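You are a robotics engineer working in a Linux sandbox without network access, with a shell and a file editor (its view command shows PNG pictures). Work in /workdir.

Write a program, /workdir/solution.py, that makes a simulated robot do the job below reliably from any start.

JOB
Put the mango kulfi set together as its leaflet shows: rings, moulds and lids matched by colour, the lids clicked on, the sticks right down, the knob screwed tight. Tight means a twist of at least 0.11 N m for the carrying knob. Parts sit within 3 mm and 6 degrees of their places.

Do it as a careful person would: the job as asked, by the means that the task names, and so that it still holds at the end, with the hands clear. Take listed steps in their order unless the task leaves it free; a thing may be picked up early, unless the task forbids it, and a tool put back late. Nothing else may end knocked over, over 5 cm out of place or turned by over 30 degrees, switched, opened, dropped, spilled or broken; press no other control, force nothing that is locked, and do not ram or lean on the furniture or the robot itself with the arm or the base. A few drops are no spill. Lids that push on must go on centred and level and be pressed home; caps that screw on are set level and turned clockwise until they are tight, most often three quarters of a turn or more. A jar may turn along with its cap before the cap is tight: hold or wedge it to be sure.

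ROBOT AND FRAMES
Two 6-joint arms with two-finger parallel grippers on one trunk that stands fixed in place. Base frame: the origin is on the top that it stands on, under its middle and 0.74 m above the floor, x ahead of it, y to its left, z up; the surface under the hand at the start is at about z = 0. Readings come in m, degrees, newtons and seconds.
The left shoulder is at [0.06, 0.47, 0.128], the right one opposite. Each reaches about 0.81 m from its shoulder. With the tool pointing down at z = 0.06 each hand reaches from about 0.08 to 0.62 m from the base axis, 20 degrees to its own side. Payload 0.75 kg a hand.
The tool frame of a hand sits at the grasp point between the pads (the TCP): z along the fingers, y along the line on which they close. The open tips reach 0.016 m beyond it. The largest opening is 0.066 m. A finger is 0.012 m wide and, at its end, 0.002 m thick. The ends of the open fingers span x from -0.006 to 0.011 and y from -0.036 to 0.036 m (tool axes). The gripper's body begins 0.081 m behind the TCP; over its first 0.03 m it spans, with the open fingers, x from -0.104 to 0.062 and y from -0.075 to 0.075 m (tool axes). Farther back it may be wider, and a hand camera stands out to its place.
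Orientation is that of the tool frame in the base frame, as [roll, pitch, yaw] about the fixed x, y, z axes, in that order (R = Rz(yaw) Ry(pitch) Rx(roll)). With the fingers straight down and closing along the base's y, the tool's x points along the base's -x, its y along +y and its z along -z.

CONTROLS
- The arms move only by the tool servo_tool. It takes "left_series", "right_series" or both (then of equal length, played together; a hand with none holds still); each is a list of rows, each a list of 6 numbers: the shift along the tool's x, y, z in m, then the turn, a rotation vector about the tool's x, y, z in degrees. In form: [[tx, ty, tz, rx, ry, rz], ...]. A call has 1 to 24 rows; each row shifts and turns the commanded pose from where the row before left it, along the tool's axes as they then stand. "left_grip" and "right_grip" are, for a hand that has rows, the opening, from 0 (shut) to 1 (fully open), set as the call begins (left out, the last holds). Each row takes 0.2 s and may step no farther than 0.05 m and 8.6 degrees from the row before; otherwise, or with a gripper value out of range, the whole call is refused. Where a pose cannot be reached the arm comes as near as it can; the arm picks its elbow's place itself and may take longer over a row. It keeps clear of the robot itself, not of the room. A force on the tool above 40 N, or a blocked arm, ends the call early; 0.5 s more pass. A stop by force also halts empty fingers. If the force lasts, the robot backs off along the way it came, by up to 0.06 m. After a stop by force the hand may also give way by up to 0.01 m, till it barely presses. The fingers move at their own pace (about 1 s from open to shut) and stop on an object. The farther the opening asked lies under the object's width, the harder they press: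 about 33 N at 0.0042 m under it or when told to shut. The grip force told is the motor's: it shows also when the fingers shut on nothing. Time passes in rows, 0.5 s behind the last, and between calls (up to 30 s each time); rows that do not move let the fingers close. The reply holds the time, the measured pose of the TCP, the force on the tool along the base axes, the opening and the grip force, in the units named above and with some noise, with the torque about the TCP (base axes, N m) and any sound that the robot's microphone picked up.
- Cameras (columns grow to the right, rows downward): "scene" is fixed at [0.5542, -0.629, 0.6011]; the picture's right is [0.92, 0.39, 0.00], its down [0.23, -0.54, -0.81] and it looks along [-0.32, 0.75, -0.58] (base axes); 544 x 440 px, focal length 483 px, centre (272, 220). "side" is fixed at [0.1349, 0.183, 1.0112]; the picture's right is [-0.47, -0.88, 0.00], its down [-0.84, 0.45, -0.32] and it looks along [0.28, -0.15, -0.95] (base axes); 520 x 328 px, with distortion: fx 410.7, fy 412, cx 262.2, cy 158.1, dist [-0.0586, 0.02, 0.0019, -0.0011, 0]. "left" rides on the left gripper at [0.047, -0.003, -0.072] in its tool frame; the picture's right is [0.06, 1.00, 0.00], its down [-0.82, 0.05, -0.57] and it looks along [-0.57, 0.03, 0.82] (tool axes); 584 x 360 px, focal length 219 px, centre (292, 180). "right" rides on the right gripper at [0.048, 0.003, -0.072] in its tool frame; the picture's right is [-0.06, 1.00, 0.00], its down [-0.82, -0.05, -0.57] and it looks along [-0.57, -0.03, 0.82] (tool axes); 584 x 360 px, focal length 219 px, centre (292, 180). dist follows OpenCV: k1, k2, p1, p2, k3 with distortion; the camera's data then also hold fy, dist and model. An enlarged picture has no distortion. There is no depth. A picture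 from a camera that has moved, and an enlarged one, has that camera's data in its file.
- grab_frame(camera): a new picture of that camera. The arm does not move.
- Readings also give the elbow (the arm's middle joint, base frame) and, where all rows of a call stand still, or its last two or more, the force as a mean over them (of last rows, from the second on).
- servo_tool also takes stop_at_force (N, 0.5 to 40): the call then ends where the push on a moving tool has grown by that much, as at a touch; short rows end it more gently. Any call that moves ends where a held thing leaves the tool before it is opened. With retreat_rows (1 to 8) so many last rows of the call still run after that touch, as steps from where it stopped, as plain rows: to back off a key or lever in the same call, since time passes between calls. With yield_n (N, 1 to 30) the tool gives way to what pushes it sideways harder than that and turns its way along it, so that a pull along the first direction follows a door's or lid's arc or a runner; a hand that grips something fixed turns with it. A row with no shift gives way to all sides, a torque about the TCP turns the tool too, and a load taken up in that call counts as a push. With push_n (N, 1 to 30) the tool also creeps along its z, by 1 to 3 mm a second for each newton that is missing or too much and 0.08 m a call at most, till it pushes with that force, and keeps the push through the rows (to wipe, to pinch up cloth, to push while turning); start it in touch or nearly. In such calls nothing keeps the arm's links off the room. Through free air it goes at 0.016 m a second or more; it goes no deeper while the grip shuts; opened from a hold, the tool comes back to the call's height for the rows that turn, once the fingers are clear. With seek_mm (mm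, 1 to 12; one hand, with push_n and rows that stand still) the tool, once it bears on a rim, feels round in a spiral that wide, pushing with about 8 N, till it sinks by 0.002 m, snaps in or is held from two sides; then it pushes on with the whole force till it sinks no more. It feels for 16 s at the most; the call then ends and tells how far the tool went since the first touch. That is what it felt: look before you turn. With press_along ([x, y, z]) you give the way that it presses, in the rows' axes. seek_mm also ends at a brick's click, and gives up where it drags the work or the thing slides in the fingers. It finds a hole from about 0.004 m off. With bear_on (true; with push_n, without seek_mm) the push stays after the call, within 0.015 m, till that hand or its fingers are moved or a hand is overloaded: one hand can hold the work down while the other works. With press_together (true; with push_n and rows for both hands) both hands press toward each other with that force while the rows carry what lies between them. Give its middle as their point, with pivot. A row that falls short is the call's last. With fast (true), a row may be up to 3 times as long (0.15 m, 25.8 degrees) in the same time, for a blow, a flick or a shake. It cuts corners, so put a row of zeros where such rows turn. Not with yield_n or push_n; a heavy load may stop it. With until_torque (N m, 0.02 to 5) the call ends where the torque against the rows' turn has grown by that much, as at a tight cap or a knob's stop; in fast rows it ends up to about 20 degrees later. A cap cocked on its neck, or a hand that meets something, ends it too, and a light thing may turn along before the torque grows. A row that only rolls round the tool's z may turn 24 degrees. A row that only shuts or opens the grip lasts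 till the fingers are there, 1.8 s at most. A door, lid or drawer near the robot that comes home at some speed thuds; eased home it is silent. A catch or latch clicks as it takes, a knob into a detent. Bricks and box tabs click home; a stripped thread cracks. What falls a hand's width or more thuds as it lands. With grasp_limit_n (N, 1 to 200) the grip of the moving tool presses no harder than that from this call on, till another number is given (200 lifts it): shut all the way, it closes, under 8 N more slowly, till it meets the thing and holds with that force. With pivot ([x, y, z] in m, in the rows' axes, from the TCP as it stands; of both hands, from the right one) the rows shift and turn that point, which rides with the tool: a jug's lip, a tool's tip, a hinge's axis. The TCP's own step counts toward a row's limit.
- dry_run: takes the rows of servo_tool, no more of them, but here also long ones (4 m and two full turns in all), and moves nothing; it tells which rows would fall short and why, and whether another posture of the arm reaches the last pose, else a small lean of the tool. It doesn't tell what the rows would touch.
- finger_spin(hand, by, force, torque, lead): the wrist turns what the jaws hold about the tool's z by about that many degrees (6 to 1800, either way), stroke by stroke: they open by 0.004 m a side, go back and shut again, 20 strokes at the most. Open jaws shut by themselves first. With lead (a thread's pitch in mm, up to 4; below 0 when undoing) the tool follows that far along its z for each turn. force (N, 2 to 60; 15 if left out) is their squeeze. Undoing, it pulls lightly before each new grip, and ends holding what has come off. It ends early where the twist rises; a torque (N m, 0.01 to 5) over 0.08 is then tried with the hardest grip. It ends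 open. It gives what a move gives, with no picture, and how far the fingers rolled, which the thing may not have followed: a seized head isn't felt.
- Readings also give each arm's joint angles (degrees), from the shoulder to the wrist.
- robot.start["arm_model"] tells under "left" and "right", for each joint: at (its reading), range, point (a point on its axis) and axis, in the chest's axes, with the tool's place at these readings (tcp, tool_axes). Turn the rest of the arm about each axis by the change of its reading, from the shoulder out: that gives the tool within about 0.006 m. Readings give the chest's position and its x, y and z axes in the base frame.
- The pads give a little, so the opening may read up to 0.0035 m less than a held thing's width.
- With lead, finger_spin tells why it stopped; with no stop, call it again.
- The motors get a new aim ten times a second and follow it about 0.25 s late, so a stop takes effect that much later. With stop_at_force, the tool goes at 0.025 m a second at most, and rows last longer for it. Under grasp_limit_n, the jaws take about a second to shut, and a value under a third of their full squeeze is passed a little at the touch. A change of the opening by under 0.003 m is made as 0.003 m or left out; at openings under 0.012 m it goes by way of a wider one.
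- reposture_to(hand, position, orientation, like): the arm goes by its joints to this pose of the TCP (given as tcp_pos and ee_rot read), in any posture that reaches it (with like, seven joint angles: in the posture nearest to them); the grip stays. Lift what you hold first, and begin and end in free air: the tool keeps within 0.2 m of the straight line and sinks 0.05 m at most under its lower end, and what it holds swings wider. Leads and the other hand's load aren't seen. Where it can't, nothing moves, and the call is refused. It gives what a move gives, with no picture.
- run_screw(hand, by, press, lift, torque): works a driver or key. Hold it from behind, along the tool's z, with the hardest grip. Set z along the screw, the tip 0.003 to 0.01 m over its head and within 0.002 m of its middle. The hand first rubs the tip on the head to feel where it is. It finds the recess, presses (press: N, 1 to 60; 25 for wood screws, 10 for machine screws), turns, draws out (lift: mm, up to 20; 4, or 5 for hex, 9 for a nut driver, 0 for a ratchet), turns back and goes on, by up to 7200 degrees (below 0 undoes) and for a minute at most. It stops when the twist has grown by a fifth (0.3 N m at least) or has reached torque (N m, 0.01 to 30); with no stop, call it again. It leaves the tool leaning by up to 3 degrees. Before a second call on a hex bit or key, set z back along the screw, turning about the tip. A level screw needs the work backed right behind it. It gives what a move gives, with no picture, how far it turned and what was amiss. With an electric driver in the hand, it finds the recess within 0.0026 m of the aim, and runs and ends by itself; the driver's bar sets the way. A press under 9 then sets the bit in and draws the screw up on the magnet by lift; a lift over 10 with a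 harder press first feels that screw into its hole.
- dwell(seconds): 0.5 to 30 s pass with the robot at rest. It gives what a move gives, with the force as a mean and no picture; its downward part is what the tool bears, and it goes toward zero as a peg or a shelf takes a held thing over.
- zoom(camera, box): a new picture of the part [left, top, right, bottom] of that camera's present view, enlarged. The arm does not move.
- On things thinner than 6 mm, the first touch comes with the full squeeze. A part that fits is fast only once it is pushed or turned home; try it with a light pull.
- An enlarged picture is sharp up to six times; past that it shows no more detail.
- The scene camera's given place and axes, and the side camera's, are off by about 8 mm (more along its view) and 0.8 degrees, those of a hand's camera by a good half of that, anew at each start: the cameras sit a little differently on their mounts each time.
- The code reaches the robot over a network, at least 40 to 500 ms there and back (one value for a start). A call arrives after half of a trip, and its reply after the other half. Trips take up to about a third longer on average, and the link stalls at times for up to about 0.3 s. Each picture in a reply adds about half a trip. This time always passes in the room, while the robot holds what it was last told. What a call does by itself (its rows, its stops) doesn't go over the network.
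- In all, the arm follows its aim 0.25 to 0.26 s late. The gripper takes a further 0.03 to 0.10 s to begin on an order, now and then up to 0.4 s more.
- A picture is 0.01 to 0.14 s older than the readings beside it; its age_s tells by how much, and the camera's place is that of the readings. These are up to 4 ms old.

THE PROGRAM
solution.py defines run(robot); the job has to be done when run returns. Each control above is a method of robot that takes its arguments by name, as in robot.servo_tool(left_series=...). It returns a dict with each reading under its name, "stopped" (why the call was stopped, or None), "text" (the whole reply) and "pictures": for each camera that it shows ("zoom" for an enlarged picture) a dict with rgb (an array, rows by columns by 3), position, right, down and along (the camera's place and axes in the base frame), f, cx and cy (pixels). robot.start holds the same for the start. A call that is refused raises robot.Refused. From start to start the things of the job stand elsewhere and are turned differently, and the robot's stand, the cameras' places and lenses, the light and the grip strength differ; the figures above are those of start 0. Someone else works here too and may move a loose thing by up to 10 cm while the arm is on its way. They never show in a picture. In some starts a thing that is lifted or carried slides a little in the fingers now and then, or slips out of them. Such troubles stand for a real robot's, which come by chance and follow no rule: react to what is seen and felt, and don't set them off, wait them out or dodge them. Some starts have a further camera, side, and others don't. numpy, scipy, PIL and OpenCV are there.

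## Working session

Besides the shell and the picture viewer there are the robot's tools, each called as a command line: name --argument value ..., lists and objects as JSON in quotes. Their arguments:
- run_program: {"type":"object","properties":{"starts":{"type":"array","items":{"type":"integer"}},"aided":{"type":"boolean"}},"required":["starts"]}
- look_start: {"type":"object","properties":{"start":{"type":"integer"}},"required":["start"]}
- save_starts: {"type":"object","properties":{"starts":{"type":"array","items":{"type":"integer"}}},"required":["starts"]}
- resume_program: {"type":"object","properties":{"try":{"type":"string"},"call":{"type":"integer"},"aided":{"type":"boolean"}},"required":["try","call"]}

Start 0 reads:
clock: 0.0
left_tcp_pos: [0.3358, 0.1073, 0.2334]
left_ee_rot: [179.3, -0.5, 179.7]
left_contact_force: [0.4, -0.2, -0.1]
left_ft_torque: [0.0, -0.02, 0.0]
left_opening: 0.0661
left_grasp_force: 0.2
left_joint angles: [52.8, 20.9, 0.0, 60.3, 0.0, 99.7, 52.4]
left_elbow: [0.1582, 0.341, 0.3869]
right_tcp_pos: [0.3069, -0.1738, 0.2341]
right_ee_rot: [-179.4, -0.5, -179.7]
right_contact_force: [-0.2, 0.0, 0.1]
right_ft_torque: [-0.02, -0.03, 0.0]
right_opening: 0.0661
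right_grasp_force: 0.0
right_joint angles: [50.2, 5.6, 0.0, 81.9, 0.0, 93.3, 49.8]
right_elbow: [0.117, -0.402, 0.4211]
chest position: [-0.0001, 0.0, 0.1279]
chest axes: [[1.0, 0.0, 0.0], [0.0, 1.0, 0.0], [0.0, 0.0, 1.0]]
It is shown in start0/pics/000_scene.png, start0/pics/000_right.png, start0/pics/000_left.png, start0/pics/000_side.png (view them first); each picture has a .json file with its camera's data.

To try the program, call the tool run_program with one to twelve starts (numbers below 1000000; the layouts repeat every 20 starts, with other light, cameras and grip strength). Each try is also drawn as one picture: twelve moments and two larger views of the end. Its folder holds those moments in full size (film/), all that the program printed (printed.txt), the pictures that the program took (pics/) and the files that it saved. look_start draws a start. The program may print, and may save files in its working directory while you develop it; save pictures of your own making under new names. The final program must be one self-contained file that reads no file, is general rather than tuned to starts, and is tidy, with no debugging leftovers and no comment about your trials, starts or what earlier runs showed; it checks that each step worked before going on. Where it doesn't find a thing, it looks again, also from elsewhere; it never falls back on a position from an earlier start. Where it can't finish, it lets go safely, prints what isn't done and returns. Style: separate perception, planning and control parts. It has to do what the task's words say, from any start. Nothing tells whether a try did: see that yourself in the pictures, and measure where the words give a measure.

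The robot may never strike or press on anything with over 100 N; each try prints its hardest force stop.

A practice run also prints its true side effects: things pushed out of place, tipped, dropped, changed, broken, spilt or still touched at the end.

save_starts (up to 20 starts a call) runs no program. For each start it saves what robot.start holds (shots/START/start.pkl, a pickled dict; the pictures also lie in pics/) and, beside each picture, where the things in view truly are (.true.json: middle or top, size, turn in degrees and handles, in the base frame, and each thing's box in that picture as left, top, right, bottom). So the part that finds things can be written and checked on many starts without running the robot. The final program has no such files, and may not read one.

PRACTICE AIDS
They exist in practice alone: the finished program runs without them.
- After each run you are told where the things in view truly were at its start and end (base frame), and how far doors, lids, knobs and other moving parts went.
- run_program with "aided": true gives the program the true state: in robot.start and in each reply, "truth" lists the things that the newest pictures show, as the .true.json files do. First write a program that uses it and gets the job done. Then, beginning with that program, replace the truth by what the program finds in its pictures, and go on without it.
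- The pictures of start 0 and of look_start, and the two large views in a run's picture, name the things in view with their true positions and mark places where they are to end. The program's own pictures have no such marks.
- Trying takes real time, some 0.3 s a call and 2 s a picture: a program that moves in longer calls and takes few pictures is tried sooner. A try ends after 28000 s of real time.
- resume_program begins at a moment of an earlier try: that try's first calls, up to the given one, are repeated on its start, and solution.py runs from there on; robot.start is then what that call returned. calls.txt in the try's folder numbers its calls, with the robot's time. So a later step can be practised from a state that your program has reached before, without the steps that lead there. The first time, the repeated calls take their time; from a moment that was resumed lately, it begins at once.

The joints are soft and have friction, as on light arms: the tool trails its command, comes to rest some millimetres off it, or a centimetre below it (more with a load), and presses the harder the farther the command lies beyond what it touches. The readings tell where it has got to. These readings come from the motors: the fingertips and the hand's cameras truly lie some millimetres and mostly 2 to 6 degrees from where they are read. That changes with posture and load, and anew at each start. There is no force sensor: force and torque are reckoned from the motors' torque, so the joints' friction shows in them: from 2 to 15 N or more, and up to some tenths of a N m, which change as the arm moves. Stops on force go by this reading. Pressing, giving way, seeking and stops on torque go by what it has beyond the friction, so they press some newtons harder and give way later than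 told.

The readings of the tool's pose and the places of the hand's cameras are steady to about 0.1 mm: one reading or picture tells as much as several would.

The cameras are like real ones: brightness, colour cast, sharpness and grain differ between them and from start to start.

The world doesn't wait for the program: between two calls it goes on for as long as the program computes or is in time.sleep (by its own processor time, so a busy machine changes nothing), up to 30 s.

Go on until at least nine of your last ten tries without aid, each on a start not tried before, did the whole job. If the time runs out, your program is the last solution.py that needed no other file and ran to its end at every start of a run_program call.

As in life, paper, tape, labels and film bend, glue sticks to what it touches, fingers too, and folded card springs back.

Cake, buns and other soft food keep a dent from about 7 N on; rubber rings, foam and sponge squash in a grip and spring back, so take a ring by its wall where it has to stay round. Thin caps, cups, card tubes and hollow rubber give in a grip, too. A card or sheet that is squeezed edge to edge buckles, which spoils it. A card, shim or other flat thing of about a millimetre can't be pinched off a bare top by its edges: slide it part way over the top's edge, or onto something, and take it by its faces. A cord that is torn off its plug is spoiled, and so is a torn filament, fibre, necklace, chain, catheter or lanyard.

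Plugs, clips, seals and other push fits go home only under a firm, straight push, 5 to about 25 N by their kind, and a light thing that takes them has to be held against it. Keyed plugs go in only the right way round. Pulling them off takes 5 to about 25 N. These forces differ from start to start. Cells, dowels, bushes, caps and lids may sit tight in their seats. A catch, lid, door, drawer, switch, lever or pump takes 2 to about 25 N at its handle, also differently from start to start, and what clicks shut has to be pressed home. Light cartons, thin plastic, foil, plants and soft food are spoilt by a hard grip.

```bash
cd /workdir; ls -laR . | head -50; cat start0/pics/*.json; nproc; free -g; python3 -V; python3 -c "import cv2, scipy, numpy; print(cv2.__version__, scipy.__version__, numpy.__version__)"
```

```text
.:
total 16
drwxr-xr-x  4 agent agent 4096 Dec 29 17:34 .
drwxr-xr-x 22 root  root  4096 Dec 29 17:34 ..
drwxr-xr-x  2 agent agent 4096 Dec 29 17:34 pics
drwxr-xr-x  3 agent agent 4096 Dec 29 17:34 start0

./pics:
total 8
drwxr-xr-x 2 agent agent 4096 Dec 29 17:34 .
drwxr-xr-x 4 agent agent 4096 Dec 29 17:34 ..

./start0:
total 12
drwxr-xr-x 3 agent agent 4096 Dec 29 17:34 .
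drwxr-xr-x 4 agent agent 4096 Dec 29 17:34 ..
drwxr-xr-x 2 agent agent 4096 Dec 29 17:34 pics

./start0/pics:
total 1264
drwxr-xr-x 2 agent agent   4096 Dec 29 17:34 .
drwxr-xr-x 3 agent agent   4096 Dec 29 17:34 ..
-rw-r--r-- 1 agent agent    198 Jan  1  1970 000_left.json
-rw-r--r-- 1 agent agent 297704 Jan  1  1970 000_left.png
-rw-r--r-- 1 agent agent    201 Jan  1  1970 000_right.json
-rw-r--r-- 1 agent agent 281883 Jan  1  1970 000_right.png
-rw-r--r-- 1 agent agent    195 Jan  1  1970 000_scene.json
-rw-r--r-- 1 agent agent 402493 Jan  1  1970 000_scene.png
-rw-r--r-- 1 agent agent    273 Jan  1  1970 000_side.json
-rw-r--r-- 1 agent agent 279690 Jan  1  1970 000_side.png
{"position": [0.2876, 0.1028, 0.3043], "right": [-0.0563, 0.9983, 0.0116], "down": [0.8224, 0.0398, 0.5675], "along": [0.5661, 0.0415, -0.8233], "f": 219.3, "cx": 292.0, "cy": 180.0, "age_s": 0.034}{"position": [0.2595, -0.1695, 0.3073], "right": [0.0531, 0.9985, -0.0126], "down": [0.8222, -0.0366, 0.5681], "along": [0.5668, -0.0406, -0.8229], "f": 219.3, "cx": 292.0, "cy": 180.0, "age_s": 0.038}{"position": [0.5542, -0.629, 0.6011], "right": [0.921, 0.3896, 0.0], "down": [0.2265, -0.5354, -0.8137], "along": [-0.317, 0.7494, -0.5813], "f": 482.7, "cx": 272.0, "cy": 220.0, "age_s": 0.031}{"position": [0.1349, 0.183, 1.0112], "right": [-0.471, -0.8821, 0.0], "down": [-0.836, 0.4463, -0.3192], "along": [0.2816, -0.1503, -0.9477], "f": 410.7, "cx": 262.2, "cy": 158.1, "fy": 412.0, "dist": [-0.0586, 0.02, 0.0019, -0.0011, 0], "model": "radial", "age_s": 0.018}2
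               total        used        free      shared  buff/cache   available
Mem:               3           0           3           0           0           3
Swap:              0           0           0
Python 3.13.15
4.12.0 1.16.1 2.3.5
```

View /workdir/start0/pics/000_scene.png

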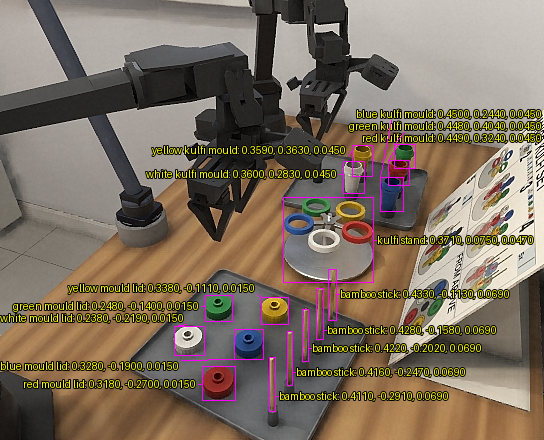

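View /workdir/start0/pics/000_right.png

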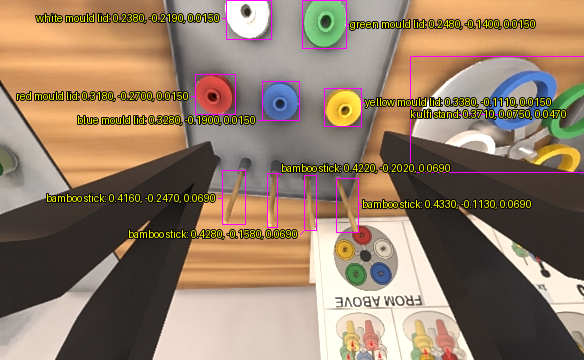

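View /workdir/start0/pics/000_left.png

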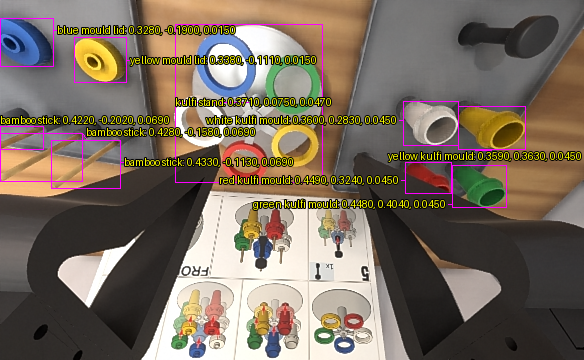

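View /workdir/start0/pics/000_side.png

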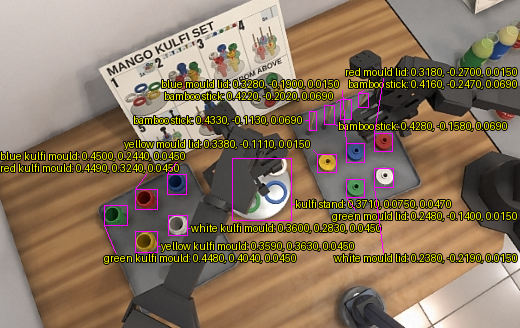

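save_starts --starts '[0,1,2,3,4,5,6,7,8,9,10,11,12,13,14,15,16,17,18,19]'

```text
shots/0: start.pkl, pics/000_scene.true.json, pics/000_right.true.json, pics/000_left.true.json, pics/000_side.true.json
shots/1: start.pkl, pics/000_scene.true.json, pics/000_right.true.json, pics/000_left.true.json, pics/000_side.true.json
shots/2: start.pkl, pics/000_scene.true.json, pics/000_right.true.json, pics/000_left.true.json, pics/000_side.true.json
shots/3: start.pkl, pics/000_scene.true.json, pics/000_right.true.json, pics/000_left.true.json, pics/000_side.true.json
shots/4: start.pkl, pics/000_scene.true.json, pics/000_right.true.json, pics/000_left.true.json, pics/000_side.true.json
shots/5: start.pkl, pics/000_scene.true.json, pics/000_right.true.json, pics/000_left.true.json, pics/000_side.true.json
shots/6: start.pkl, pics/000_scene.true.json, pics/000_right.true.json, pics/000_left.true.json, pics/000_side.true.json
shots/7: start.pkl, pics/000_scene.true.json, pics/000_right.true.json, pics/000_left.true.json, pics/000_side.true.json
shots/8: start.pkl, pics/000_scene.true.json, pics/000_right.true.json, pics/000_left.true.json, pics/000_side.true.json
shots/9: start.pkl, pics/000_scene.true.json, pics/000_right.true.json, pics/000_left.true.json, pics/000_side.true.json
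shots/10: start.pkl, pics/000_scene.true.json, pics/000_right.true.json, pics/000_left.true.json, pics/000_side.true.json
shots/11: start.pkl, pics/000_scene.true.json, pics/000_right.true.json, pics/000_left.true.json, pics/000_side.true.json
shots/12: start.pkl, pics/000_scene.true.json, pics/000_right.true.json, pics/000_left.true.json, pics/000_side.true.json
shots/13: start.pkl, pics/000_scene.true.json, pics/000_right.true.json, pics/000_left.true.json, pics/000_side.true.json
shots/14: start.pkl, pics/000_scene.true.json, pics/000_right.true.json, pics/000_left.true.json, pics/000_side.true.json
shots/15: start.pkl, pics/000_scene.true.json, pics/000_right.true.json, pics/000_left.true.json, pics/000_side.true.json
shots/16: start.pkl, pics/000_scene.true.json, pics/000_right.true.json, pics/000_left.true.json, pics/000_side.true.json
shots/17: start.pkl, pics/000_scene.true.json, pics/000_right.true.json, pics/000_left.true.json, pics/000_side.true.json
shots/18: start.pkl, pics/000_scene.true.json, pics/000_right.true.json, pics/000_left.true.json, pics/000_side.true.json
shots/19: start.pkl, pics/000_scene.true.json, pics/000_right.true.json, pics/000_left.true.json, pics/000_side.true.json
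```

```bash
cd /workdir; ls -R shots/0 shots/1; cat shots/0/pics/000_scene.true.json; echo; python3 -c "
import pickle
s=pickle.load(open('shots/0/start.pkl','rb'))
for k,v in s.items():
    if k=='pictures':
        for c,p in v.items(): print(c,{a:(b if a!='rgb' else b.shape) for a,b in p.items()})
    else: print(k,':',v)
"
```

```text
shots/0:
pics
start.pkl

shots/0/pics:
000_left.json
000_left.png
000_left.true.json
000_right.json
000_right.png
000_right.true.json
000_scene.json
000_scene.png
000_scene.true.json
000_side.json
000_side.png
000_side.true.json

shots/1:
pics
start.pkl

shots/1/pics:
000_left.json
000_left.png
000_left.true.json
000_right.json
000_right.png
000_right.true.json
000_scene.json
000_scene.png
000_scene.true.json
000_side.json
000_side.png
000_side.true.json
{"time_s": 0.0, "things": [{"name": "kulfi stand", "centre": [0.371, 0.075, 0.047], "size": [0.172, 0.172, 0.094], "yaw": 80.0, "tilt": 0, "foot_top_z": [0.0, 0.094], "box": [283, 197, 373, 282]}, {"name": "red kulfi mould", "centre": [0.449, 0.324, 0.045], "size": [0.045, 0.045, 0.082], "yaw": -89.0, "tilt": 0, "foot_top_z": [0.004, 0.086], "box": [388, 160, 409, 185]}, {"name": "yellow kulfi mould", "centre": [0.359, 0.363, 0.045], "size": [0.045, 0.045, 0.082], "yaw": -89.0, "tilt": 0, "foot_top_z": [0.004, 0.086], "box": [352, 145, 372, 176]}, {"name": "green kulfi mould", "centre": [0.448, 0.404, 0.045], "size": [0.045, 0.045, 0.082], "yaw": -89.0, "tilt": 0, "foot_top_z": [0.004, 0.086], "box": [394, 144, 415, 168]}, {"name": "blue kulfi mould", "centre": [0.45, 0.244, 0.045], "size": [0.045, 0.045, 0.082], "yaw": -89.0, "tilt": 0, "foot_top_z": [0.004, 0.086], "box": [380, 177, 403, 211]}, {"name": "white kulfi mould", "centre": [0.36, 0.283, 0.045], "size": [0.045, 0.045, 0.082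], "yaw": -89.0, "tilt": 0, "foot_top_z": [0.004, 0.086], "box": [343, 161, 364, 193]}, {"name": "bamboo stick", "centre": [0.433, -0.113, 0.069], "size": [0.006, 0.006, 0.13], "yaw": -97.0, "tilt": 0, "foot_top_z": [0.004, 0.134], "box": [328, 269, 336, 320]}, {"name": "bamboo stick", "centre": [0.428, -0.158, 0.069], "size": [0.006, 0.006, 0.13], "yaw": -97.0, "tilt": 0, "foot_top_z": [0.004, 0.134], "box": [316, 288, 323, 339]}, {"name": "bamboo stick", "centre": [0.422, -0.202, 0.069], "size": [0.006, 0.006, 0.13], "yaw": -97.0, "tilt": 0, "foot_top_z": [0.004, 0.134], "box": [302, 309, 308, 361]}, {"name": "bamboo stick", "centre": [0.416, -0.247, 0.069], "size": [0.006, 0.006, 0.13], "yaw": -97.0, "tilt": 0, "foot_top_z": [0.004, 0.134], "box": [287, 331, 292, 385]}, {"name": "bamboo stick", "centre": [0.411, -0.291, 0.069], "size": [0.006, 0.006, 0.13], "yaw": -97.0, "tilt": 0, "foot_top_z": [0.004, 0.134], "box": [269, 357, 275, 411]}, {"name": "red mould lid", "centre": [0.318, -0.27, 0.015], "size": [0.045, 0.045, 0.022], "yaw": -97.0, "tilt": 0, "foot_top_z": [0.004, 0.026], "box": [202, 366, 235, 400]}, {"name": "yellow mould lid", "centre": [0.338, -0.111, 0.015], "size": [0.045, 0.045, 0.022], "yaw": -97.0, "tilt": 0, "foot_top_z": [0.004, 0.026], "box": [261, 297, 288, 324]}, {"name": "green mould lid", "centre": [0.248, -0.14, 0.015], "size": [0.045, 0.045, 0.022], "yaw": -97.0, "tilt": 0, "foot_top_z": [0.004, 0.026], "box": [205, 295, 232, 321]}, {"name": "blue mould lid", "centre": [0.328, -0.19, 0.015], "size": [0.045, 0.045, 0.022], "yaw": -97.0, "tilt": 0, "foot_top_z": [0.004, 0.026], "box": [234, 329, 263, 359]}, {"name": "white mould lid", "centre": [0.238, -0.219, 0.015], "size": [0.045, 0.045, 0.022], "yaw": -97.0, "tilt": 0, "foot_top_z": [0.004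, 0.026], "box": [174, 326, 204, 355]}]}
stopped : None
text : clock: 0.0
left_tcp_pos: [0.3358, 0.1073, 0.2334]
left_ee_rot: [179.3, -0.5, 179.7]
left_contact_force: [0.4, -0.2, -0.1]
left_ft_torque: [0.0, -0.02, 0.0]
left_opening: 0.0661
left_grasp_force: 0.2
left_joint angles: [52.8, 20.9, 0.0, 60.3, 0.0, 99.7, 52.4]
left_elbow: [0.1582, 0.341, 0.3869]
right_tcp_pos: [0.3069, -0.1738, 0.2341]
right_ee_rot: [-179.4, -0.5, -179.7]
right_contact_force: [-0.2, 0.0, 0.1]
right_ft_torque: [-0.02, -0.03, 0.0]
right_opening: 0.0661
right_grasp_force: 0.0
right_joint angles: [50.2, 5.6, 0.0, 81.9, 0.0, 93.3, 49.8]
right_elbow: [0.117, -0.402, 0.4211]
chest position: [-0.0001, 0.0, 0.1279]
chest axes: [[1.0, 0.0, 0.0], [0.0, 1.0, 0.0], [0.0, 0.0, 1.0]]
clock : 0.0
left_tcp_pos : [0.3358, 0.1073, 0.2334]
left_ee_rot : [179.3, -0.5, 179.7]
left_contact_force : [0.4, -0.2, -0.1]
left_ft_torque : [0.0, -0.02, 0.0]
left_opening : 0.0661
left_grasp_force : 0.2
left_joint angles : [52.8, 20.9, 0.0, 60.3, 0.0, 99.7, 52.4]
left_elbow : [0.1582, 0.341, 0.3869]
right_tcp_pos : [0.3069, -0.1738, 0.2341]
right_ee_rot : [-179.4, -0.5, -179.7]
right_contact_force : [-0.2, 0.0, 0.1]
right_ft_torque : [-0.02, -0.03, 0.0]
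right_opening : 0.0661
right_grasp_force : 0.0
right_joint angles : [50.2, 5.6, 0.0, 81.9, 0.0, 93.3, 49.8]
right_elbow : [0.117, -0.402, 0.4211]
chest position : [-0.0001, 0.0, 0.1279]
chest axes : [[1.0, 0.0, 0.0], [0.0, 1.0, 0.0], [0.0, 0.0, 1.0]]
scene {'position': array([ 0.5542, -0.629 ,  0.6011]), 'right': array([0.921 , 0.3896, 0.    ]), 'down': array([ 0.2265, -0.5354, -0.8137]), 'along': array([-0.317 ,  0.7494, -0.5813]), 'f': 482.7, 'cx': 272.0, 'cy': 220.0, 'age_s': 0.031, 'rgb': (440, 544, 3)}
right {'position': array([ 0.2595, -0.1695,  0.3073]), 'right': array([ 0.0531,  0.9985, -0.0126]), 'down': array([ 0.8222, -0.0366,  0.5681]), 'along': array([ 0.5668, -0.0406, -0.8229]), 'f': 219.3, 'cx': 292.0, 'cy': 180.0, 'age_s': 0.038, 'rgb': (360, 584, 3)}
left {'position': array([0.2876, 0.1028, 0.3043]), 'right': array([-0.0563,  0.9983,  0.0116]), 'down': array([0.8224, 0.0398, 0.5675]), 'along': array([ 0.5661,  0.0415, -0.8233]), 'f': 219.3, 'cx': 292.0, 'cy': 180.0, 'age_s': 0.034, 'rgb': (360, 584, 3)}
side {'position': array([0.1349, 0.183 , 1.0112]), 'right': array([-0.471 , -0.8821,  0.    ]), 'down': array([-0.836 ,  0.4463, -0.3192]), 'along': array([ 0.2816, -0.1503, -0.9477]), 'f': 410.7, 'cx': 262.2, 'cy': 158.1, 'fy': 412.0, 'dist': array([-0.0586,  0.02  ,  0.0019, -0.0011,  0.    ]), 'model': 'radial', 'age_s': 0.018, 'rgb': (328, 520, 3)}
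arm_model : {'left': {'at': [52.76, 20.87, 0.0, 60.33, 0.04, 99.72, 52.45], 'range': [[-175.0, 175.0], [-104.0, 70.0], [0.0, 0.0], [2.0, 178.0], [-175.0, 175.0], [-105.0, 126.0], [-175.0, 175.0]], 'point': [[0.06, 0.47, -0.048], [0.06, 0.47, 0.0], [0.06, 0.47, 0.0], [0.1584, 0.3406, 0.2591], [0.278, 0.1833, 0.2897], [0.3378, 0.1046, 0.305], [0.3367, 0.1059, 0.2003]], 'axis': [[0.0, 0.0, -1.0], [0.7961, 0.6052, 0.0], [0.0, 0.0, 0.0], [0.7961, 0.6052, 0.0], [-0.598, 0.7867, -0.1529], [0.7962, 0.6051, -0.0006], [0.0103, -0.0125, 0.9999]], 'slides': [False, False, False, False, False, False, False], 'tcp': [0.3358, 0.1071, 0.1053], 'tool_axes': [[-0.9999, 0.0047, 0.0096], [0.0048, 0.9999, 0.0124], [-0.0095, 0.0125, -0.9999]]}, 'right': {'at': [50.18, 5.65, 0.0, 81.85, 0.04, 93.32, 49.82], 'range': [[-175.0, 175.0], [-104.0, 70.0], [0.0, 0.0], [2.0, 178.0], [-175.0, 175.0], [-105.0, 126.0], [-175.0, 175.0]], 'point': [[0.06, -0.47, -0.048], [0.06, -0.47, 0.0], [0.06, -0.47, 0.0], [0.1169, -0.4018, 0.2927], [0.2448, -0.2483, 0.3014], [0.3088, -0.1716, 0.3058], [0.3077, -0.1727, 0.2011]], 'axis': [[0.0, 0.0, 1.0], [-0.7681, 0.6403, 0.0], [0.0, 0.0, 0.0], [-0.7681, 0.6403, 0.0], [0.6397, 0.7674, 0.0436], [-0.7681, 0.6403, 0.0007], [-0.0097, -0.0106, -0.9999]], 'slides': [False, False, False, False, False, False, False], 'tcp': [0.3069, -0.1737, 0.1061], 'tool_axes': [[-0.9999, -0.0055, 0.009], [-0.0056, 0.9999, -0.0105], [-0.0089, -0.0106, -0.9999]]}}
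```

```bash
cd /workdir; mkdir -p view; cat > montage.py <<'E'
import sys, numpy as np
from PIL import Image, ImageDraw
def montage(files, out, cols=3, scale=1.0, labels=None):
    ims=[Image.open(f).convert('RGB') if isinstance(f,str) else Image.fromarray(f) for f in files]
    if scale!=1: ims=[i.resize((int(i.width*scale),int(i.height*scale)),Image.LANCZOS) for i in ims]
    w=max(i.width for i in ims); h=max(i.height for i in ims)
    rows=(len(ims)+cols-1)//cols
    M=Image.new('RGB',(w*cols,h*rows))
    for k,i in enumerate(ims):
        M.paste(i,((k%cols)*w,(k//cols)*h))
        ImageDraw.Draw(M).text(((k%cols)*w+3,(k//cols)*h+3),(labels[k] if labels else (files[k][-28:] if isinstance(files[k],str) else str(k))),fill=(255,0,255))
    M.save(out)
if __name__=='__main__':
    montage(sys.argv[4:],sys.argv[1],int(sys.argv[2]),float(sys.argv[3]))
E
python3 montage.py view/m1.png 3 1 shots/{0,1,2,3,4,5,6,7,8}/pics/000_scene.png
python3 montage.py view/m2.png 3 1 shots/{9,10,11,12,13,14,15,16,17}/pics/000_scene.png
python3 - <<'E'
import json,glob,pickle
for s in range(20):
    T={}
    st=pickle.load(open(f'shots/{s}/start.pkl','rb'))
    for c in ['scene','left','right','side']:
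        try: d=json.load(open(f'shots/{s}/pics/000_{c}.true.json'))
        except: continue
        for t in d['things']: T[(t['name'],tuple(t['centre']))]=t
    print('---',s,list(st['pictures']),st['pictures']['scene']['position'],st['left_tcp_pos'],st['right_tcp_pos'],st['chest position'])
    print('; '.join(f"{k[0].replace(' kulfi','').replace('mould lid','lid').replace('bamboo ','')} {k[1][0]:.3f},{k[1][1]:.3f}"+(f" {t['size']} z{t['foot_top_z']} yaw{t['yaw']}" if ('mould' not in k[0] and 'stick' not in k[0]) else '') for k,t in sorted(T.items())))
E
```

```text
--- 0 ['scene', 'right', 'left', 'side'] [ 0.5542 -0.629   0.6011] [0.3358, 0.1073, 0.2334] [0.3069, -0.1738, 0.2341] [-0.0001, 0.0, 0.1279]
stick 0.411,-0.291; stick 0.416,-0.247; stick 0.422,-0.202; stick 0.428,-0.158; stick 0.433,-0.113; blue mould 0.450,0.244; blue lid 0.328,-0.190; green mould 0.448,0.404; green lid 0.248,-0.140; kulfi stand 0.371,0.075 [0.172, 0.172, 0.094] z[0.0, 0.094] yaw80.0; red mould 0.449,0.324; red lid 0.318,-0.270; white mould 0.360,0.283; white lid 0.238,-0.219; yellow mould 0.359,0.363; yellow lid 0.338,-0.111
--- 1 ['scene', 'right', 'left', 'side'] [ 0.4795 -0.6023  0.7193] [0.275, 0.0867, 0.2866] [0.3076, -0.1721, 0.2334] [0.0002, 0.0, 0.1279]
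stick 0.405,-0.111; stick 0.413,-0.155; stick 0.421,-0.200; stick 0.429,-0.244; stick 0.437,-0.288; blue mould 0.451,0.244; blue lid 0.327,-0.217; green mould 0.454,0.404; green lid 0.237,-0.192; kulfi stand 0.404,0.071 [0.172, 0.172, 0.094] z[0.0, 0.094] yaw166.0; red mould 0.453,0.324; red lid 0.342,-0.295; white mould 0.362,0.285; white lid 0.251,-0.271; yellow mould 0.363,0.365; yellow lid 0.313,-0.138
--- 2 ['scene', 'right', 'left', 'side'] [ 0.624  -0.4956  0.7451] [0.2692, 0.1049, 0.2874] [0.326, -0.1345, 0.2326] [-0.0, 0.0, 0.128]
stick 0.444,-0.101; stick 0.445,-0.146; stick 0.446,-0.191; stick 0.447,-0.236; stick 0.448,-0.281; blue mould 0.423,0.231; blue lid 0.351,-0.193; green mould 0.429,0.391; green lid 0.265,-0.155; kulfi stand 0.398,0.060 [0.172, 0.172, 0.094] z[0.0, 0.094] yaw72.0; red mould 0.426,0.311; red lid 0.353,-0.273; white mould 0.335,0.274; white lid 0.267,-0.235; yellow mould 0.337,0.354; yellow lid 0.349,-0.113
--- 3 ['scene', 'right', 'left', 'side'] [ 0.4982 -0.6564  0.6118] [0.3212, 0.1457, 0.2334] [0.3242, -0.1398, 0.2612] [-0.0001, -0.0, 0.1279]
stick 0.457,-0.153; stick 0.457,-0.108; stick 0.458,-0.198; stick 0.459,-0.288; stick 0.459,-0.243; blue mould 0.450,0.250; blue lid 0.363,-0.200; green mould 0.450,0.410; green lid 0.277,-0.161; kulfi stand 0.389,0.072 [0.172, 0.172, 0.094] z[0.0, 0.094] yaw124.0; red mould 0.450,0.330; red lid 0.364,-0.280; white mould 0.360,0.290; white lid 0.279,-0.241; yellow mould 0.360,0.370; yellow lid 0.362,-0.120
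--- 4 ['scene', 'right', 'left', 'side'] [ 0.4533 -0.6286  0.6385] [0.3368, 0.1029, 0.2319] [0.3569, -0.216, 0.2329] [0.0002, 0.0001, 0.128]
stick 0.421,-0.277; stick 0.422,-0.232; stick 0.423,-0.187; stick 0.423,-0.142; stick 0.424,-0.097; blue mould 0.438,0.268; blue lid 0.328,-0.186; green mould 0.406,0.425; green lid 0.243,-0.144; kulfi stand 0.381,0.048 [0.172, 0.172, 0.094] z[0.0, 0.094] yaw-88.0; red mould 0.422,0.346; red lid 0.326,-0.266; white mould 0.342,0.289; white lid 0.242,-0.224; yellow mould 0.326,0.368; yellow lid 0.329,-0.106
--- 5 ['scene', 'right', 'left', 'side'] [ 0.5251 -1.1301  1.2232] [0.3347, 0.1113, 0.2646] [0.3221, -0.1434, 0.2338] [-0.0001, -0.0001, 0.1279]
stick 0.434,-0.282; stick 0.435,-0.237; stick 0.435,-0.192; stick 0.435,-0.147; stick 0.436,-0.102; blue mould 0.417,0.225; blue lid 0.340,-0.191; green mould 0.434,0.384; green lid 0.255,-0.151; kulfi stand 0.338,0.066 [0.172, 0.172, 0.094] z[0.0, 0.094] yaw-91.0; red mould 0.426,0.305; red lid 0.340,-0.271; white mould 0.332,0.275; white lid 0.255,-0.231; yellow mould 0.340,0.354; yellow lid 0.341,-0.111
--- 6 ['scene', 'right', 'left', 'side'] [ 0.4633 -0.4112  0.8953] [0.2807, 0.0671, 0.2739] [0.3159, -0.1572, 0.2337] [-0.0001, -0.0, 0.1278]
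stick 0.456,-0.113; stick 0.457,-0.158; stick 0.459,-0.203; stick 0.460,-0.248; stick 0.462,-0.293; blue mould 0.450,0.250; blue lid 0.364,-0.207; green mould 0.450,0.410; green lid 0.278,-0.170; kulfi stand 0.305,0.065 [0.172, 0.172, 0.094] z[0.0, 0.094] yaw-41.0; red mould 0.450,0.330; red lid 0.367,-0.287; white mould 0.360,0.290; white lid 0.280,-0.250; yellow mould 0.360,0.370; yellow lid 0.361,-0.127
--- 7 ['scene', 'right', 'left', 'side'] [ 0.4614 -0.5906  0.7037] [0.3417, 0.0828, 0.2313] [0.3174, -0.1541, 0.2327] [0.0002, -0.0, 0.1281]
stick 0.423,-0.102; stick 0.424,-0.147; stick 0.425,-0.192; stick 0.426,-0.237; stick 0.427,-0.282; blue mould 0.437,0.246; blue lid 0.330,-0.194; green mould 0.441,0.406; green lid 0.244,-0.156; kulfi stand 0.340,0.058 [0.172, 0.172, 0.094] z[0.0, 0.094] yaw-102.0; red mould 0.439,0.326; red lid 0.332,-0.274; white mould 0.348,0.289; white lid 0.246,-0.236; yellow mould 0.350,0.369; yellow lid 0.328,-0.114
--- 8 ['scene', 'right', 'left', 'side'] [ 0.6269 -0.6031  1.1431] [0.3357, 0.108, 0.2323] [0.3232, -0.1417, 0.2811] [-0.0, 0.0001, 0.1281]
stick 0.455,-0.290; stick 0.455,-0.245; stick 0.455,-0.200; stick 0.455,-0.155; stick 0.455,-0.110; blue mould 0.413,0.245; blue lid 0.360,-0.200; green mould 0.416,0.405; green lid 0.275,-0.160; kulfi stand 0.350,0.055 [0.172, 0.172, 0.094] z[0.0, 0.094] yaw-71.0; red mould 0.415,0.325; red lid 0.360,-0.280; white mould 0.324,0.287; white lid 0.275,-0.240; yellow mould 0.326,0.367; yellow lid 0.360,-0.120
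--- 9 ['scene', 'right', 'left', 'side'] [ 0.5923 -0.3566  0.8679] [0.3352, 0.1098, 0.2724] [0.3198, -0.1497, 0.2791] [-0.0001, 0.0001, 0.128]
stick 0.413,-0.098; stick 0.416,-0.143; stick 0.419,-0.188; stick 0.422,-0.233; stick 0.425,-0.278; blue mould 0.441,0.242; blue lid 0.324,-0.194; green mould 0.419,0.401; green lid 0.237,-0.160; kulfi stand 0.330,0.055 [0.172, 0.172, 0.094] z[0.0, 0.094] yaw-5.0; red mould 0.430,0.321; red lid 0.329,-0.274; white mould 0.346,0.270; white lid 0.242,-0.240; yellow mould 0.336,0.349; yellow lid 0.319,-0.115
--- 10 ['scene', 'right', 'left', 'side'] [ 0.5987 -0.417   0.8274] [0.3368, 0.1047, 0.2325] [0.3237, -0.1409, 0.2332] [-0.0001, 0.0001, 0.1279]
stick 0.446,-0.286; stick 0.449,-0.241; stick 0.451,-0.196; stick 0.454,-0.152; stick 0.456,-0.107; blue mould 0.448,0.234; blue lid 0.356,-0.191; green mould 0.446,0.394; green lid 0.273,-0.147; kulfi stand 0.385,0.063 [0.172, 0.172, 0.094] z[0.0, 0.094] yaw-16.0; red mould 0.447,0.314; red lid 0.352,-0.271; white mould 0.358,0.273; white lid 0.269,-0.227; yellow mould 0.357,0.353; yellow lid 0.360,-0.112
--- 11 ['scene', 'right', 'left', 'side'] [-0.1619 -0.3943  0.7424] [0.3311, 0.1209, 0.2331] [0.3076, -0.1733, 0.2904] [-0.0001, 0.0001, 0.128]
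stick 0.420,-0.156; stick 0.420,-0.111; stick 0.422,-0.201; stick 0.423,-0.246; stick 0.424,-0.291; blue mould 0.450,0.250; blue lid 0.327,-0.203; green mould 0.450,0.410; green lid 0.241,-0.165; kulfi stand 0.371,0.065 [0.172, 0.172, 0.094] z[0.0, 0.094] yaw25.0; red mould 0.450,0.330; red lid 0.329,-0.283; white mould 0.360,0.290; white lid 0.243,-0.245; yellow mould 0.360,0.370; yellow lid 0.325,-0.123
--- 12 ['scene', 'right', 'left', 'side'] [ 0.5853 -0.4684  0.8052] [0.3363, 0.1048, 0.2329] [0.3605, -0.2094, 0.2339] [0.0001, 0.0, 0.128]
stick 0.439,-0.114; stick 0.440,-0.159; stick 0.441,-0.204; stick 0.442,-0.249; stick 0.444,-0.294; blue mould 0.450,0.250; blue lid 0.346,-0.206; green mould 0.450,0.410; green lid 0.260,-0.169; kulfi stand 0.332,0.058 [0.172, 0.172, 0.094] z[0.0, 0.094] yaw161.0; red mould 0.450,0.330; red lid 0.349,-0.286; white mould 0.360,0.290; white lid 0.262,-0.249; yellow mould 0.360,0.370; yellow lid 0.344,-0.126
--- 13 ['scene', 'right', 'left', 'side'] [ 0.542  -0.6418  0.6976] [0.2853, 0.0447, 0.2615] [0.2882, -0.2047, 0.2912] [-0.0, -0.0001, 0.1279]
stick 0.433,-0.156; stick 0.438,-0.201; stick 0.443,-0.246; stick 0.448,-0.290; stick 0.453,-0.335; blue mould 0.446,0.196; blue lid 0.349,-0.256; green mould 0.450,0.356; green lid 0.260,-0.226; kulfi stand 0.375,0.006 [0.172, 0.172, 0.094] z[0.0, 0.094] yaw-91.0; red mould 0.448,0.276; red lid 0.358,-0.336; white mould 0.357,0.239; white lid 0.269,-0.306; yellow mould 0.359,0.319; yellow lid 0.340,-0.177
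--- 14 ['scene', 'right', 'left', 'side'] [ 0.4071 -0.6781  0.599 ] [0.3401, 0.0949, 0.2615] [0.3191, -0.1502, 0.2811] [-0.0001, -0.0001, 0.1281]
stick 0.437,-0.099; stick 0.440,-0.144; stick 0.444,-0.189; stick 0.448,-0.234; stick 0.451,-0.279; blue mould 0.450,0.250; blue lid 0.349,-0.197; green mould 0.450,0.410; green lid 0.261,-0.164; kulfi stand 0.314,0.075 [0.172, 0.172, 0.094] z[0.0, 0.094] yaw157.0; red mould 0.450,0.330; red lid 0.356,-0.276; white mould 0.360,0.290; white lid 0.268,-0.243; yellow mould 0.360,0.370; yellow lid 0.343,-0.117
--- 15 ['scene', 'right', 'left', 'side'] [ 0.53   -1.0039  1.3702] [0.3361, 0.1067, 0.2321] [0.3186, -0.1522, 0.2785] [-0.0001, 0.0001, 0.128]
stick 0.439,-0.113; stick 0.440,-0.158; stick 0.442,-0.203; stick 0.443,-0.248; stick 0.444,-0.293; blue mould 0.406,0.229; blue lid 0.347,-0.206; green mould 0.417,0.389; green lid 0.261,-0.168; kulfi stand 0.373,0.046 [0.172, 0.172, 0.094] z[0.0, 0.094] yaw-78.0; red mould 0.412,0.309; red lid 0.349,-0.286; white mould 0.319,0.275; white lid 0.263,-0.248; yellow mould 0.325,0.355; yellow lid 0.345,-0.126
--- 16 ['scene', 'right', 'left', 'side'] [ 0.4781 -0.9633  0.8814] [0.3494, 0.0441, 0.2312] [0.3251, -0.2623, 0.2955] [-0.0002, 0.0001, 0.128]
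stick 0.454,-0.163; stick 0.455,-0.207; stick 0.456,-0.252; stick 0.457,-0.297; stick 0.459,-0.342; blue mould 0.418,0.189; blue lid 0.361,-0.255; green mould 0.433,0.348; green lid 0.275,-0.217; kulfi stand 0.395,0.001 [0.172, 0.172, 0.094] z[0.0, 0.094] yaw-75.0; red mould 0.426,0.268; red lid 0.363,-0.335; white mould 0.333,0.237; white lid 0.277,-0.297; yellow mould 0.340,0.316; yellow lid 0.359,-0.175
--- 17 ['scene', 'right', 'left', 'side'] [ 0.6141 -0.5237  0.7317] [0.337, 0.1012, 0.2326] [0.3108, -0.167, 0.2339] [0.0001, 0.0002, 0.1281]
stick 0.455,-0.290; stick 0.455,-0.245; stick 0.455,-0.200; stick 0.455,-0.155; stick 0.455,-0.110; blue mould 0.450,0.250; blue lid 0.360,-0.200; green mould 0.450,0.410; green lid 0.275,-0.160; kulfi stand 0.336,0.063 [0.172, 0.172, 0.094] z[0.0, 0.094] yaw-57.0; red mould 0.450,0.330; red lid 0.360,-0.280; white mould 0.360,0.290; white lid 0.275,-0.240; yellow mould 0.360,0.370; yellow lid 0.360,-0.120
--- 18 ['scene', 'right', 'left', 'side'] [ 0.5917 -0.5269  0.737 ] [0.3356, 0.1069, 0.2327] [0.3083, -0.1718, 0.2828] [-0.0002, 0.0001, 0.1279]
stick 0.455,-0.290; stick 0.455,-0.245; stick 0.455,-0.200; stick 0.455,-0.155; stick 0.455,-0.110; blue mould 0.441,0.251; blue lid 0.360,-0.200; green mould 0.438,0.411; green lid 0.275,-0.160; kulfi stand 0.305,0.060 [0.172, 0.172, 0.094] z[0.0, 0.094] yaw31.0; red mould 0.440,0.331; red lid 0.360,-0.280; white mould 0.350,0.290; white lid 0.275,-0.240; yellow mould 0.349,0.370; yellow lid 0.360,-0.120
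--- 19 ['scene', 'right', 'left', 'side'] [ 0.5029 -0.8664  0.9299] [0.3333, 0.1136, 0.2322] [0.3091, -0.1695, 0.233] [-0.0, -0.0001, 0.1279]
stick 0.455,-0.290; stick 0.455,-0.245; stick 0.455,-0.200; stick 0.455,-0.155; stick 0.455,-0.110; blue mould 0.444,0.240; blue lid 0.360,-0.200; green mould 0.449,0.400; green lid 0.275,-0.160; kulfi stand 0.323,0.060 [0.172, 0.172, 0.094] z[0.0, 0.094] yaw-72.0; red mould 0.447,0.320; red lid 0.360,-0.280; white mould 0.355,0.283; white lid 0.275,-0.240; yellow mould 0.358,0.363; yellow lid 0.360,-0.120
```

View /workdir/view/m1.png

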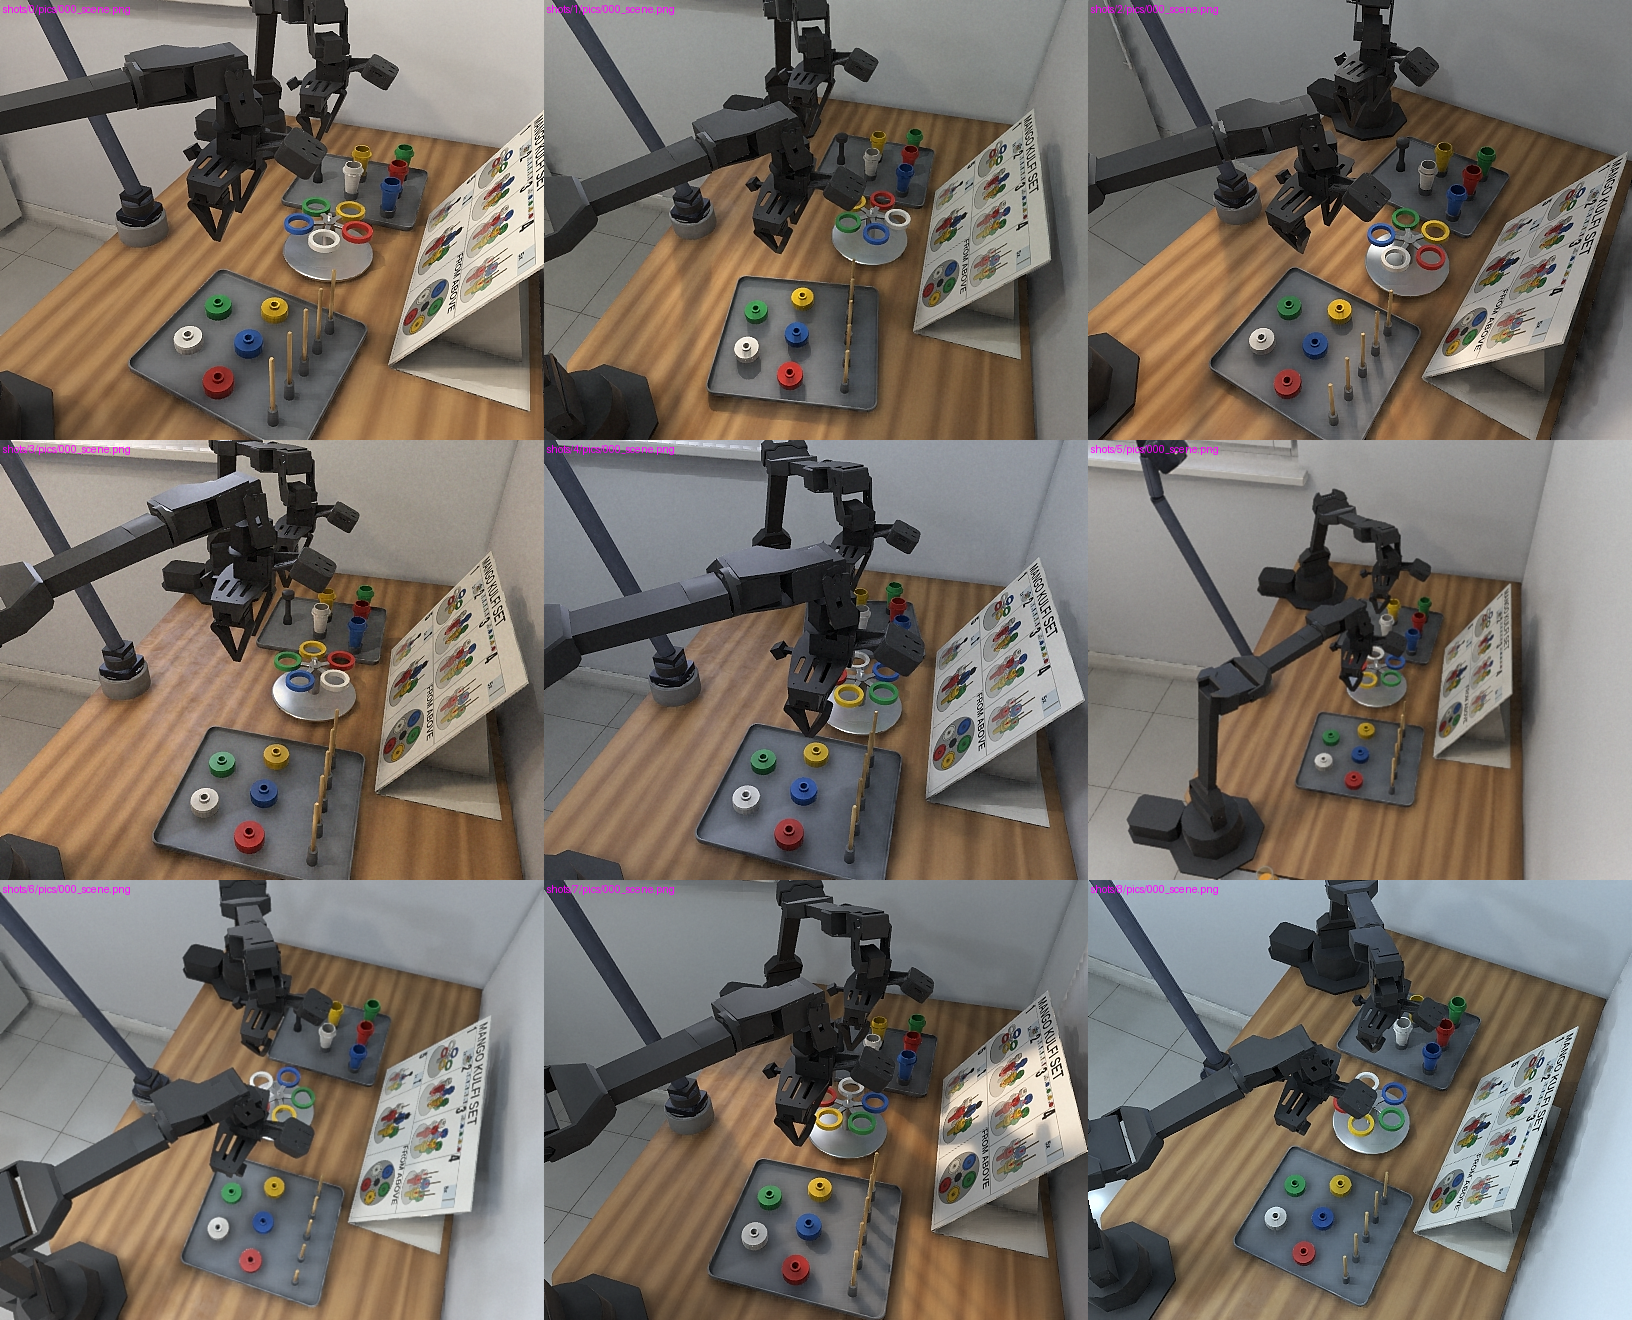

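```bash
cd /workdir; cat > solution.py <<'E'
import numpy as np, os
from scipy.spatial.transform import Rotation as Rot
def run(robot):
    print(os.getcwd(), os.listdir('.'), os.path.exists('/workdir/montage.py'))
    print(robot.start.get('truth'))
    print([m for m in dir(robot) if not m.startswith('_')])
    r=robot.zoom(camera='side',box=[90,0,310,150]); print(r['text'], {k:v for k,v in r['pictures']['zoom'].items() if k!='rgb'}, r['pictures']['zoom']['rgb'].shape)
    r=robot.zoom(camera='scene',box=[270,180,390,290]); print(r['pictures']['zoom']['rgb'].shape)
    r=robot.zoom(camera='scene',box=[280,130,440,240])
    r=robot.zoom(camera='scene',box=[160,260,370,440])
    r=robot.zoom(camera='left',box=[170,10,350,190])
    r=robot.zoom(camera='left',box=[380,0,584,210])
    r=robot.zoom(camera='left',box=[150,180,390,360])
    print(r['truth'])
    r=robot.servo_tool(left_series=[[0,0.05,-0.01,0,0,0]]*4,right_series=[[0,-0.04,-0.01,0,0,0]]*4)
    print(r['text'], list(r['pictures']), list(r))
    print(r['truth'])
    r=robot.zoom(camera='side',box=[90,0,310,150])
    r=robot.zoom(camera='side',box=[100,50,200,140])
    r=robot.zoom(camera='side',box=[190,0,300,100])
    r=robot.zoom(camera='side',box=[120,100,220,190])
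    r=robot.zoom(camera='side',box=[200,60,310,150])
    r=robot.zoom(camera='side',box=[220,150,310,230])
    r=robot.zoom(camera='scene',box=[280,130,440,240])
E
```

```text
(no output)
```

run_program --starts '[0]' --aided true

```text
start 0: the program crashed; ended at 1 s after 8 calls; force stops 0; side effects: none; picture: runs/002_start0/film.png
truly, at the start (base frame, m): kulfi stand middle [0.371, 0.075, 0.047], turned 80.0 degrees; red kulfi mould middle [0.449, 0.324, 0.045], turned -89.0 degrees; yellow kulfi mould middle [0.359, 0.363, 0.045], turned -89.0 degrees; green kulfi mould middle [0.448, 0.404, 0.045], turned -89.0 degrees; blue kulfi mould middle [0.45, 0.244, 0.045], turned -89.0 degrees; white kulfi mould middle [0.36, 0.283, 0.045], turned -89.0 degrees; bamboo stick middle [0.433, -0.113, 0.069], turned -97.0 degrees; bamboo stick middle [0.428, -0.158, 0.069], turned -97.0 degrees; bamboo stick middle [0.422, -0.202, 0.069], turned -97.0 degrees; bamboo stick middle [0.416, -0.247, 0.069], turned -97.0 degrees; bamboo stick middle [0.411, -0.291, 0.069], turned -97.0 degrees; red mould lid middle [0.318, -0.27, 0.015], turned -97.0 degrees; yellow mould lid middle [0.338, -0.111, 0.015], turned -97.0 degrees; green mould lid middle [0.248, -0.14, 0.015], turned -97.0 degrees; blue mould lid middle [0.328, -0.19, 0.015], turned -97.0 degrees; white mould lid middle [0.238, -0.219, 0.015], turned -97.0 degrees
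truly, at the end (base frame, m): kulfi stand middle [0.371, 0.075, 0.047], turned 80.0 degrees; red kulfi mould middle [0.449, 0.324, 0.045], turned -89.0 degrees; yellow kulfi mould middle [0.359, 0.363, 0.045], turned -89.0 degrees; green kulfi mould middle [0.448, 0.404, 0.045], turned -89.0 degrees; blue kulfi mould middle [0.45, 0.244, 0.045], turned -89.0 degrees; white kulfi mould middle [0.36, 0.283, 0.045], turned -89.0 degrees; bamboo stick middle [0.433, -0.113, 0.069], turned -97.0 degrees; bamboo stick middle [0.428, -0.158, 0.069], turned -97.0 degrees; bamboo stick middle [0.422, -0.202, 0.069], turned -97.0 degrees; bamboo stick middle [0.416, -0.247, 0.069], turned -97.0 degrees; bamboo stick middle [0.411, -0.291, 0.069], turned -97.0 degrees; red mould lid middle [0.318, -0.27, 0.015], turned -97.0 degrees; yellow mould lid middle [0.338, -0.111, 0.015], turned -97.0 degrees; green mould lid middle [0.248, -0.14, 0.015], turned -97.0 degrees; blue mould lid middle [0.328, -0.19, 0.015], turned -97.0 degrees; white mould lid middle [0.238, -0.219, 0.015], turned -97.0 degrees
 0.045], 'size': [0.045, 0.045, 0.082], 'yaw': -89.0, 'tilt': 0, 'foot_top_z': [0.004, 0.086]}, {'name': 'blue kulfi mould', 'centre': [0.45, 0.244, 0.045], 'size': [0.045, 0.045, 0.082], 'yaw': -89.0, 'tilt': 0, 'foot_top_z': [0.004, 0.086]}, {'name': 'white kulfi mould', 'centre': [0.36, 0.283, 0.045], 'size': [0.045, 0.045, 0.082], 'yaw': -89.0, 'tilt': 0, 'foot_top_z': [0.004, 0.086]}, {'name': 'bamboo stick', 'centre': [0.433, -0.113, 0.069], 'size': [0.006, 0.006, 0.13], 'yaw': -97.0, 'tilt': 0, 'foot_top_z': [0.004, 0.134]}, {'name': 'bamboo stick', 'centre': [0.428, -0.158, 0.069], 'size': [0.006, 0.006, 0.13], 'yaw': -97.0, 'tilt': 0, 'foot_top_z': [0.004, 0.134]}, {'name':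 'bamboo stick', 'centre': [0.422, -0.202, 0.069], 'size': [0.006, 0.006, 0.13], 'yaw': -97.0, 'tilt': 0, 'foot_top_z': [0.004, 0.134]}, {'name': 'bamboo stick', 'centre': [0.416, -0.247, 0.069], 'size': [0.006, 0.006, 0.13], 'yaw': -97.0, 'tilt': 0, 'foot_top_z': [0.004, 0.134]}, {'name': 'bamboo stick', 'centre': [0.411, -0.291, 0.069], 'size': [0.006, 0.006, 0.13], 'yaw': -97.0, 'tilt': 0, 'foot_top_z': [0.004, 0.134]}, {'name': 'red mould lid', 'centre': [0.318, -0.27, 0.015], 'size': [0.045, 0.045, 0.022], 'yaw': -97.0, 'tilt': 0, 'foot_top_z': [0.004, 0.026]}, {'name': 'yellow mould lid', 'centre': [0.338, -0.111, 0.015], 'size': [0.045, 0.045, 0.022], 'yaw': -97.0, 'tilt': 0, 'foot_top_z': [0.004, 0.026]}, {'name': 'green mould lid', 'centre': [0.248, -0.14, 0.015], 'size': [0.045, 0.045, 0.022], 'yaw': -97.0, 'tilt': 0, 'foot_top_z': [0.004, 0.026]}, {'name': 'blue mould lid', 'centre': [0.328, -0.19, 0.015], 'size': [0.045, 0.045, 0.022], 'yaw': -97.0, 'tilt': 0, 'foot_top_z': [0.004, 0.026]}, {'name': 'white mould lid', 'centre': [0.238, -0.219, 0.015], 'size': [0.045, 0.045, 0.022], 'yaw': -97.0, 'tilt': 0, 'foot_top_z': [0.004, 0.026]}]
Traceback (most recent call last):
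  File "solution.py", line 15, in run
    r=robot.servo_tool(left_series=[[0,0.05,-0.01,0,0,0]]*4,right_series=[[0,-0.04,-0.01,0,0,0]]*4)
Refused: row 1 steps farther than a row can; nothing moved
```

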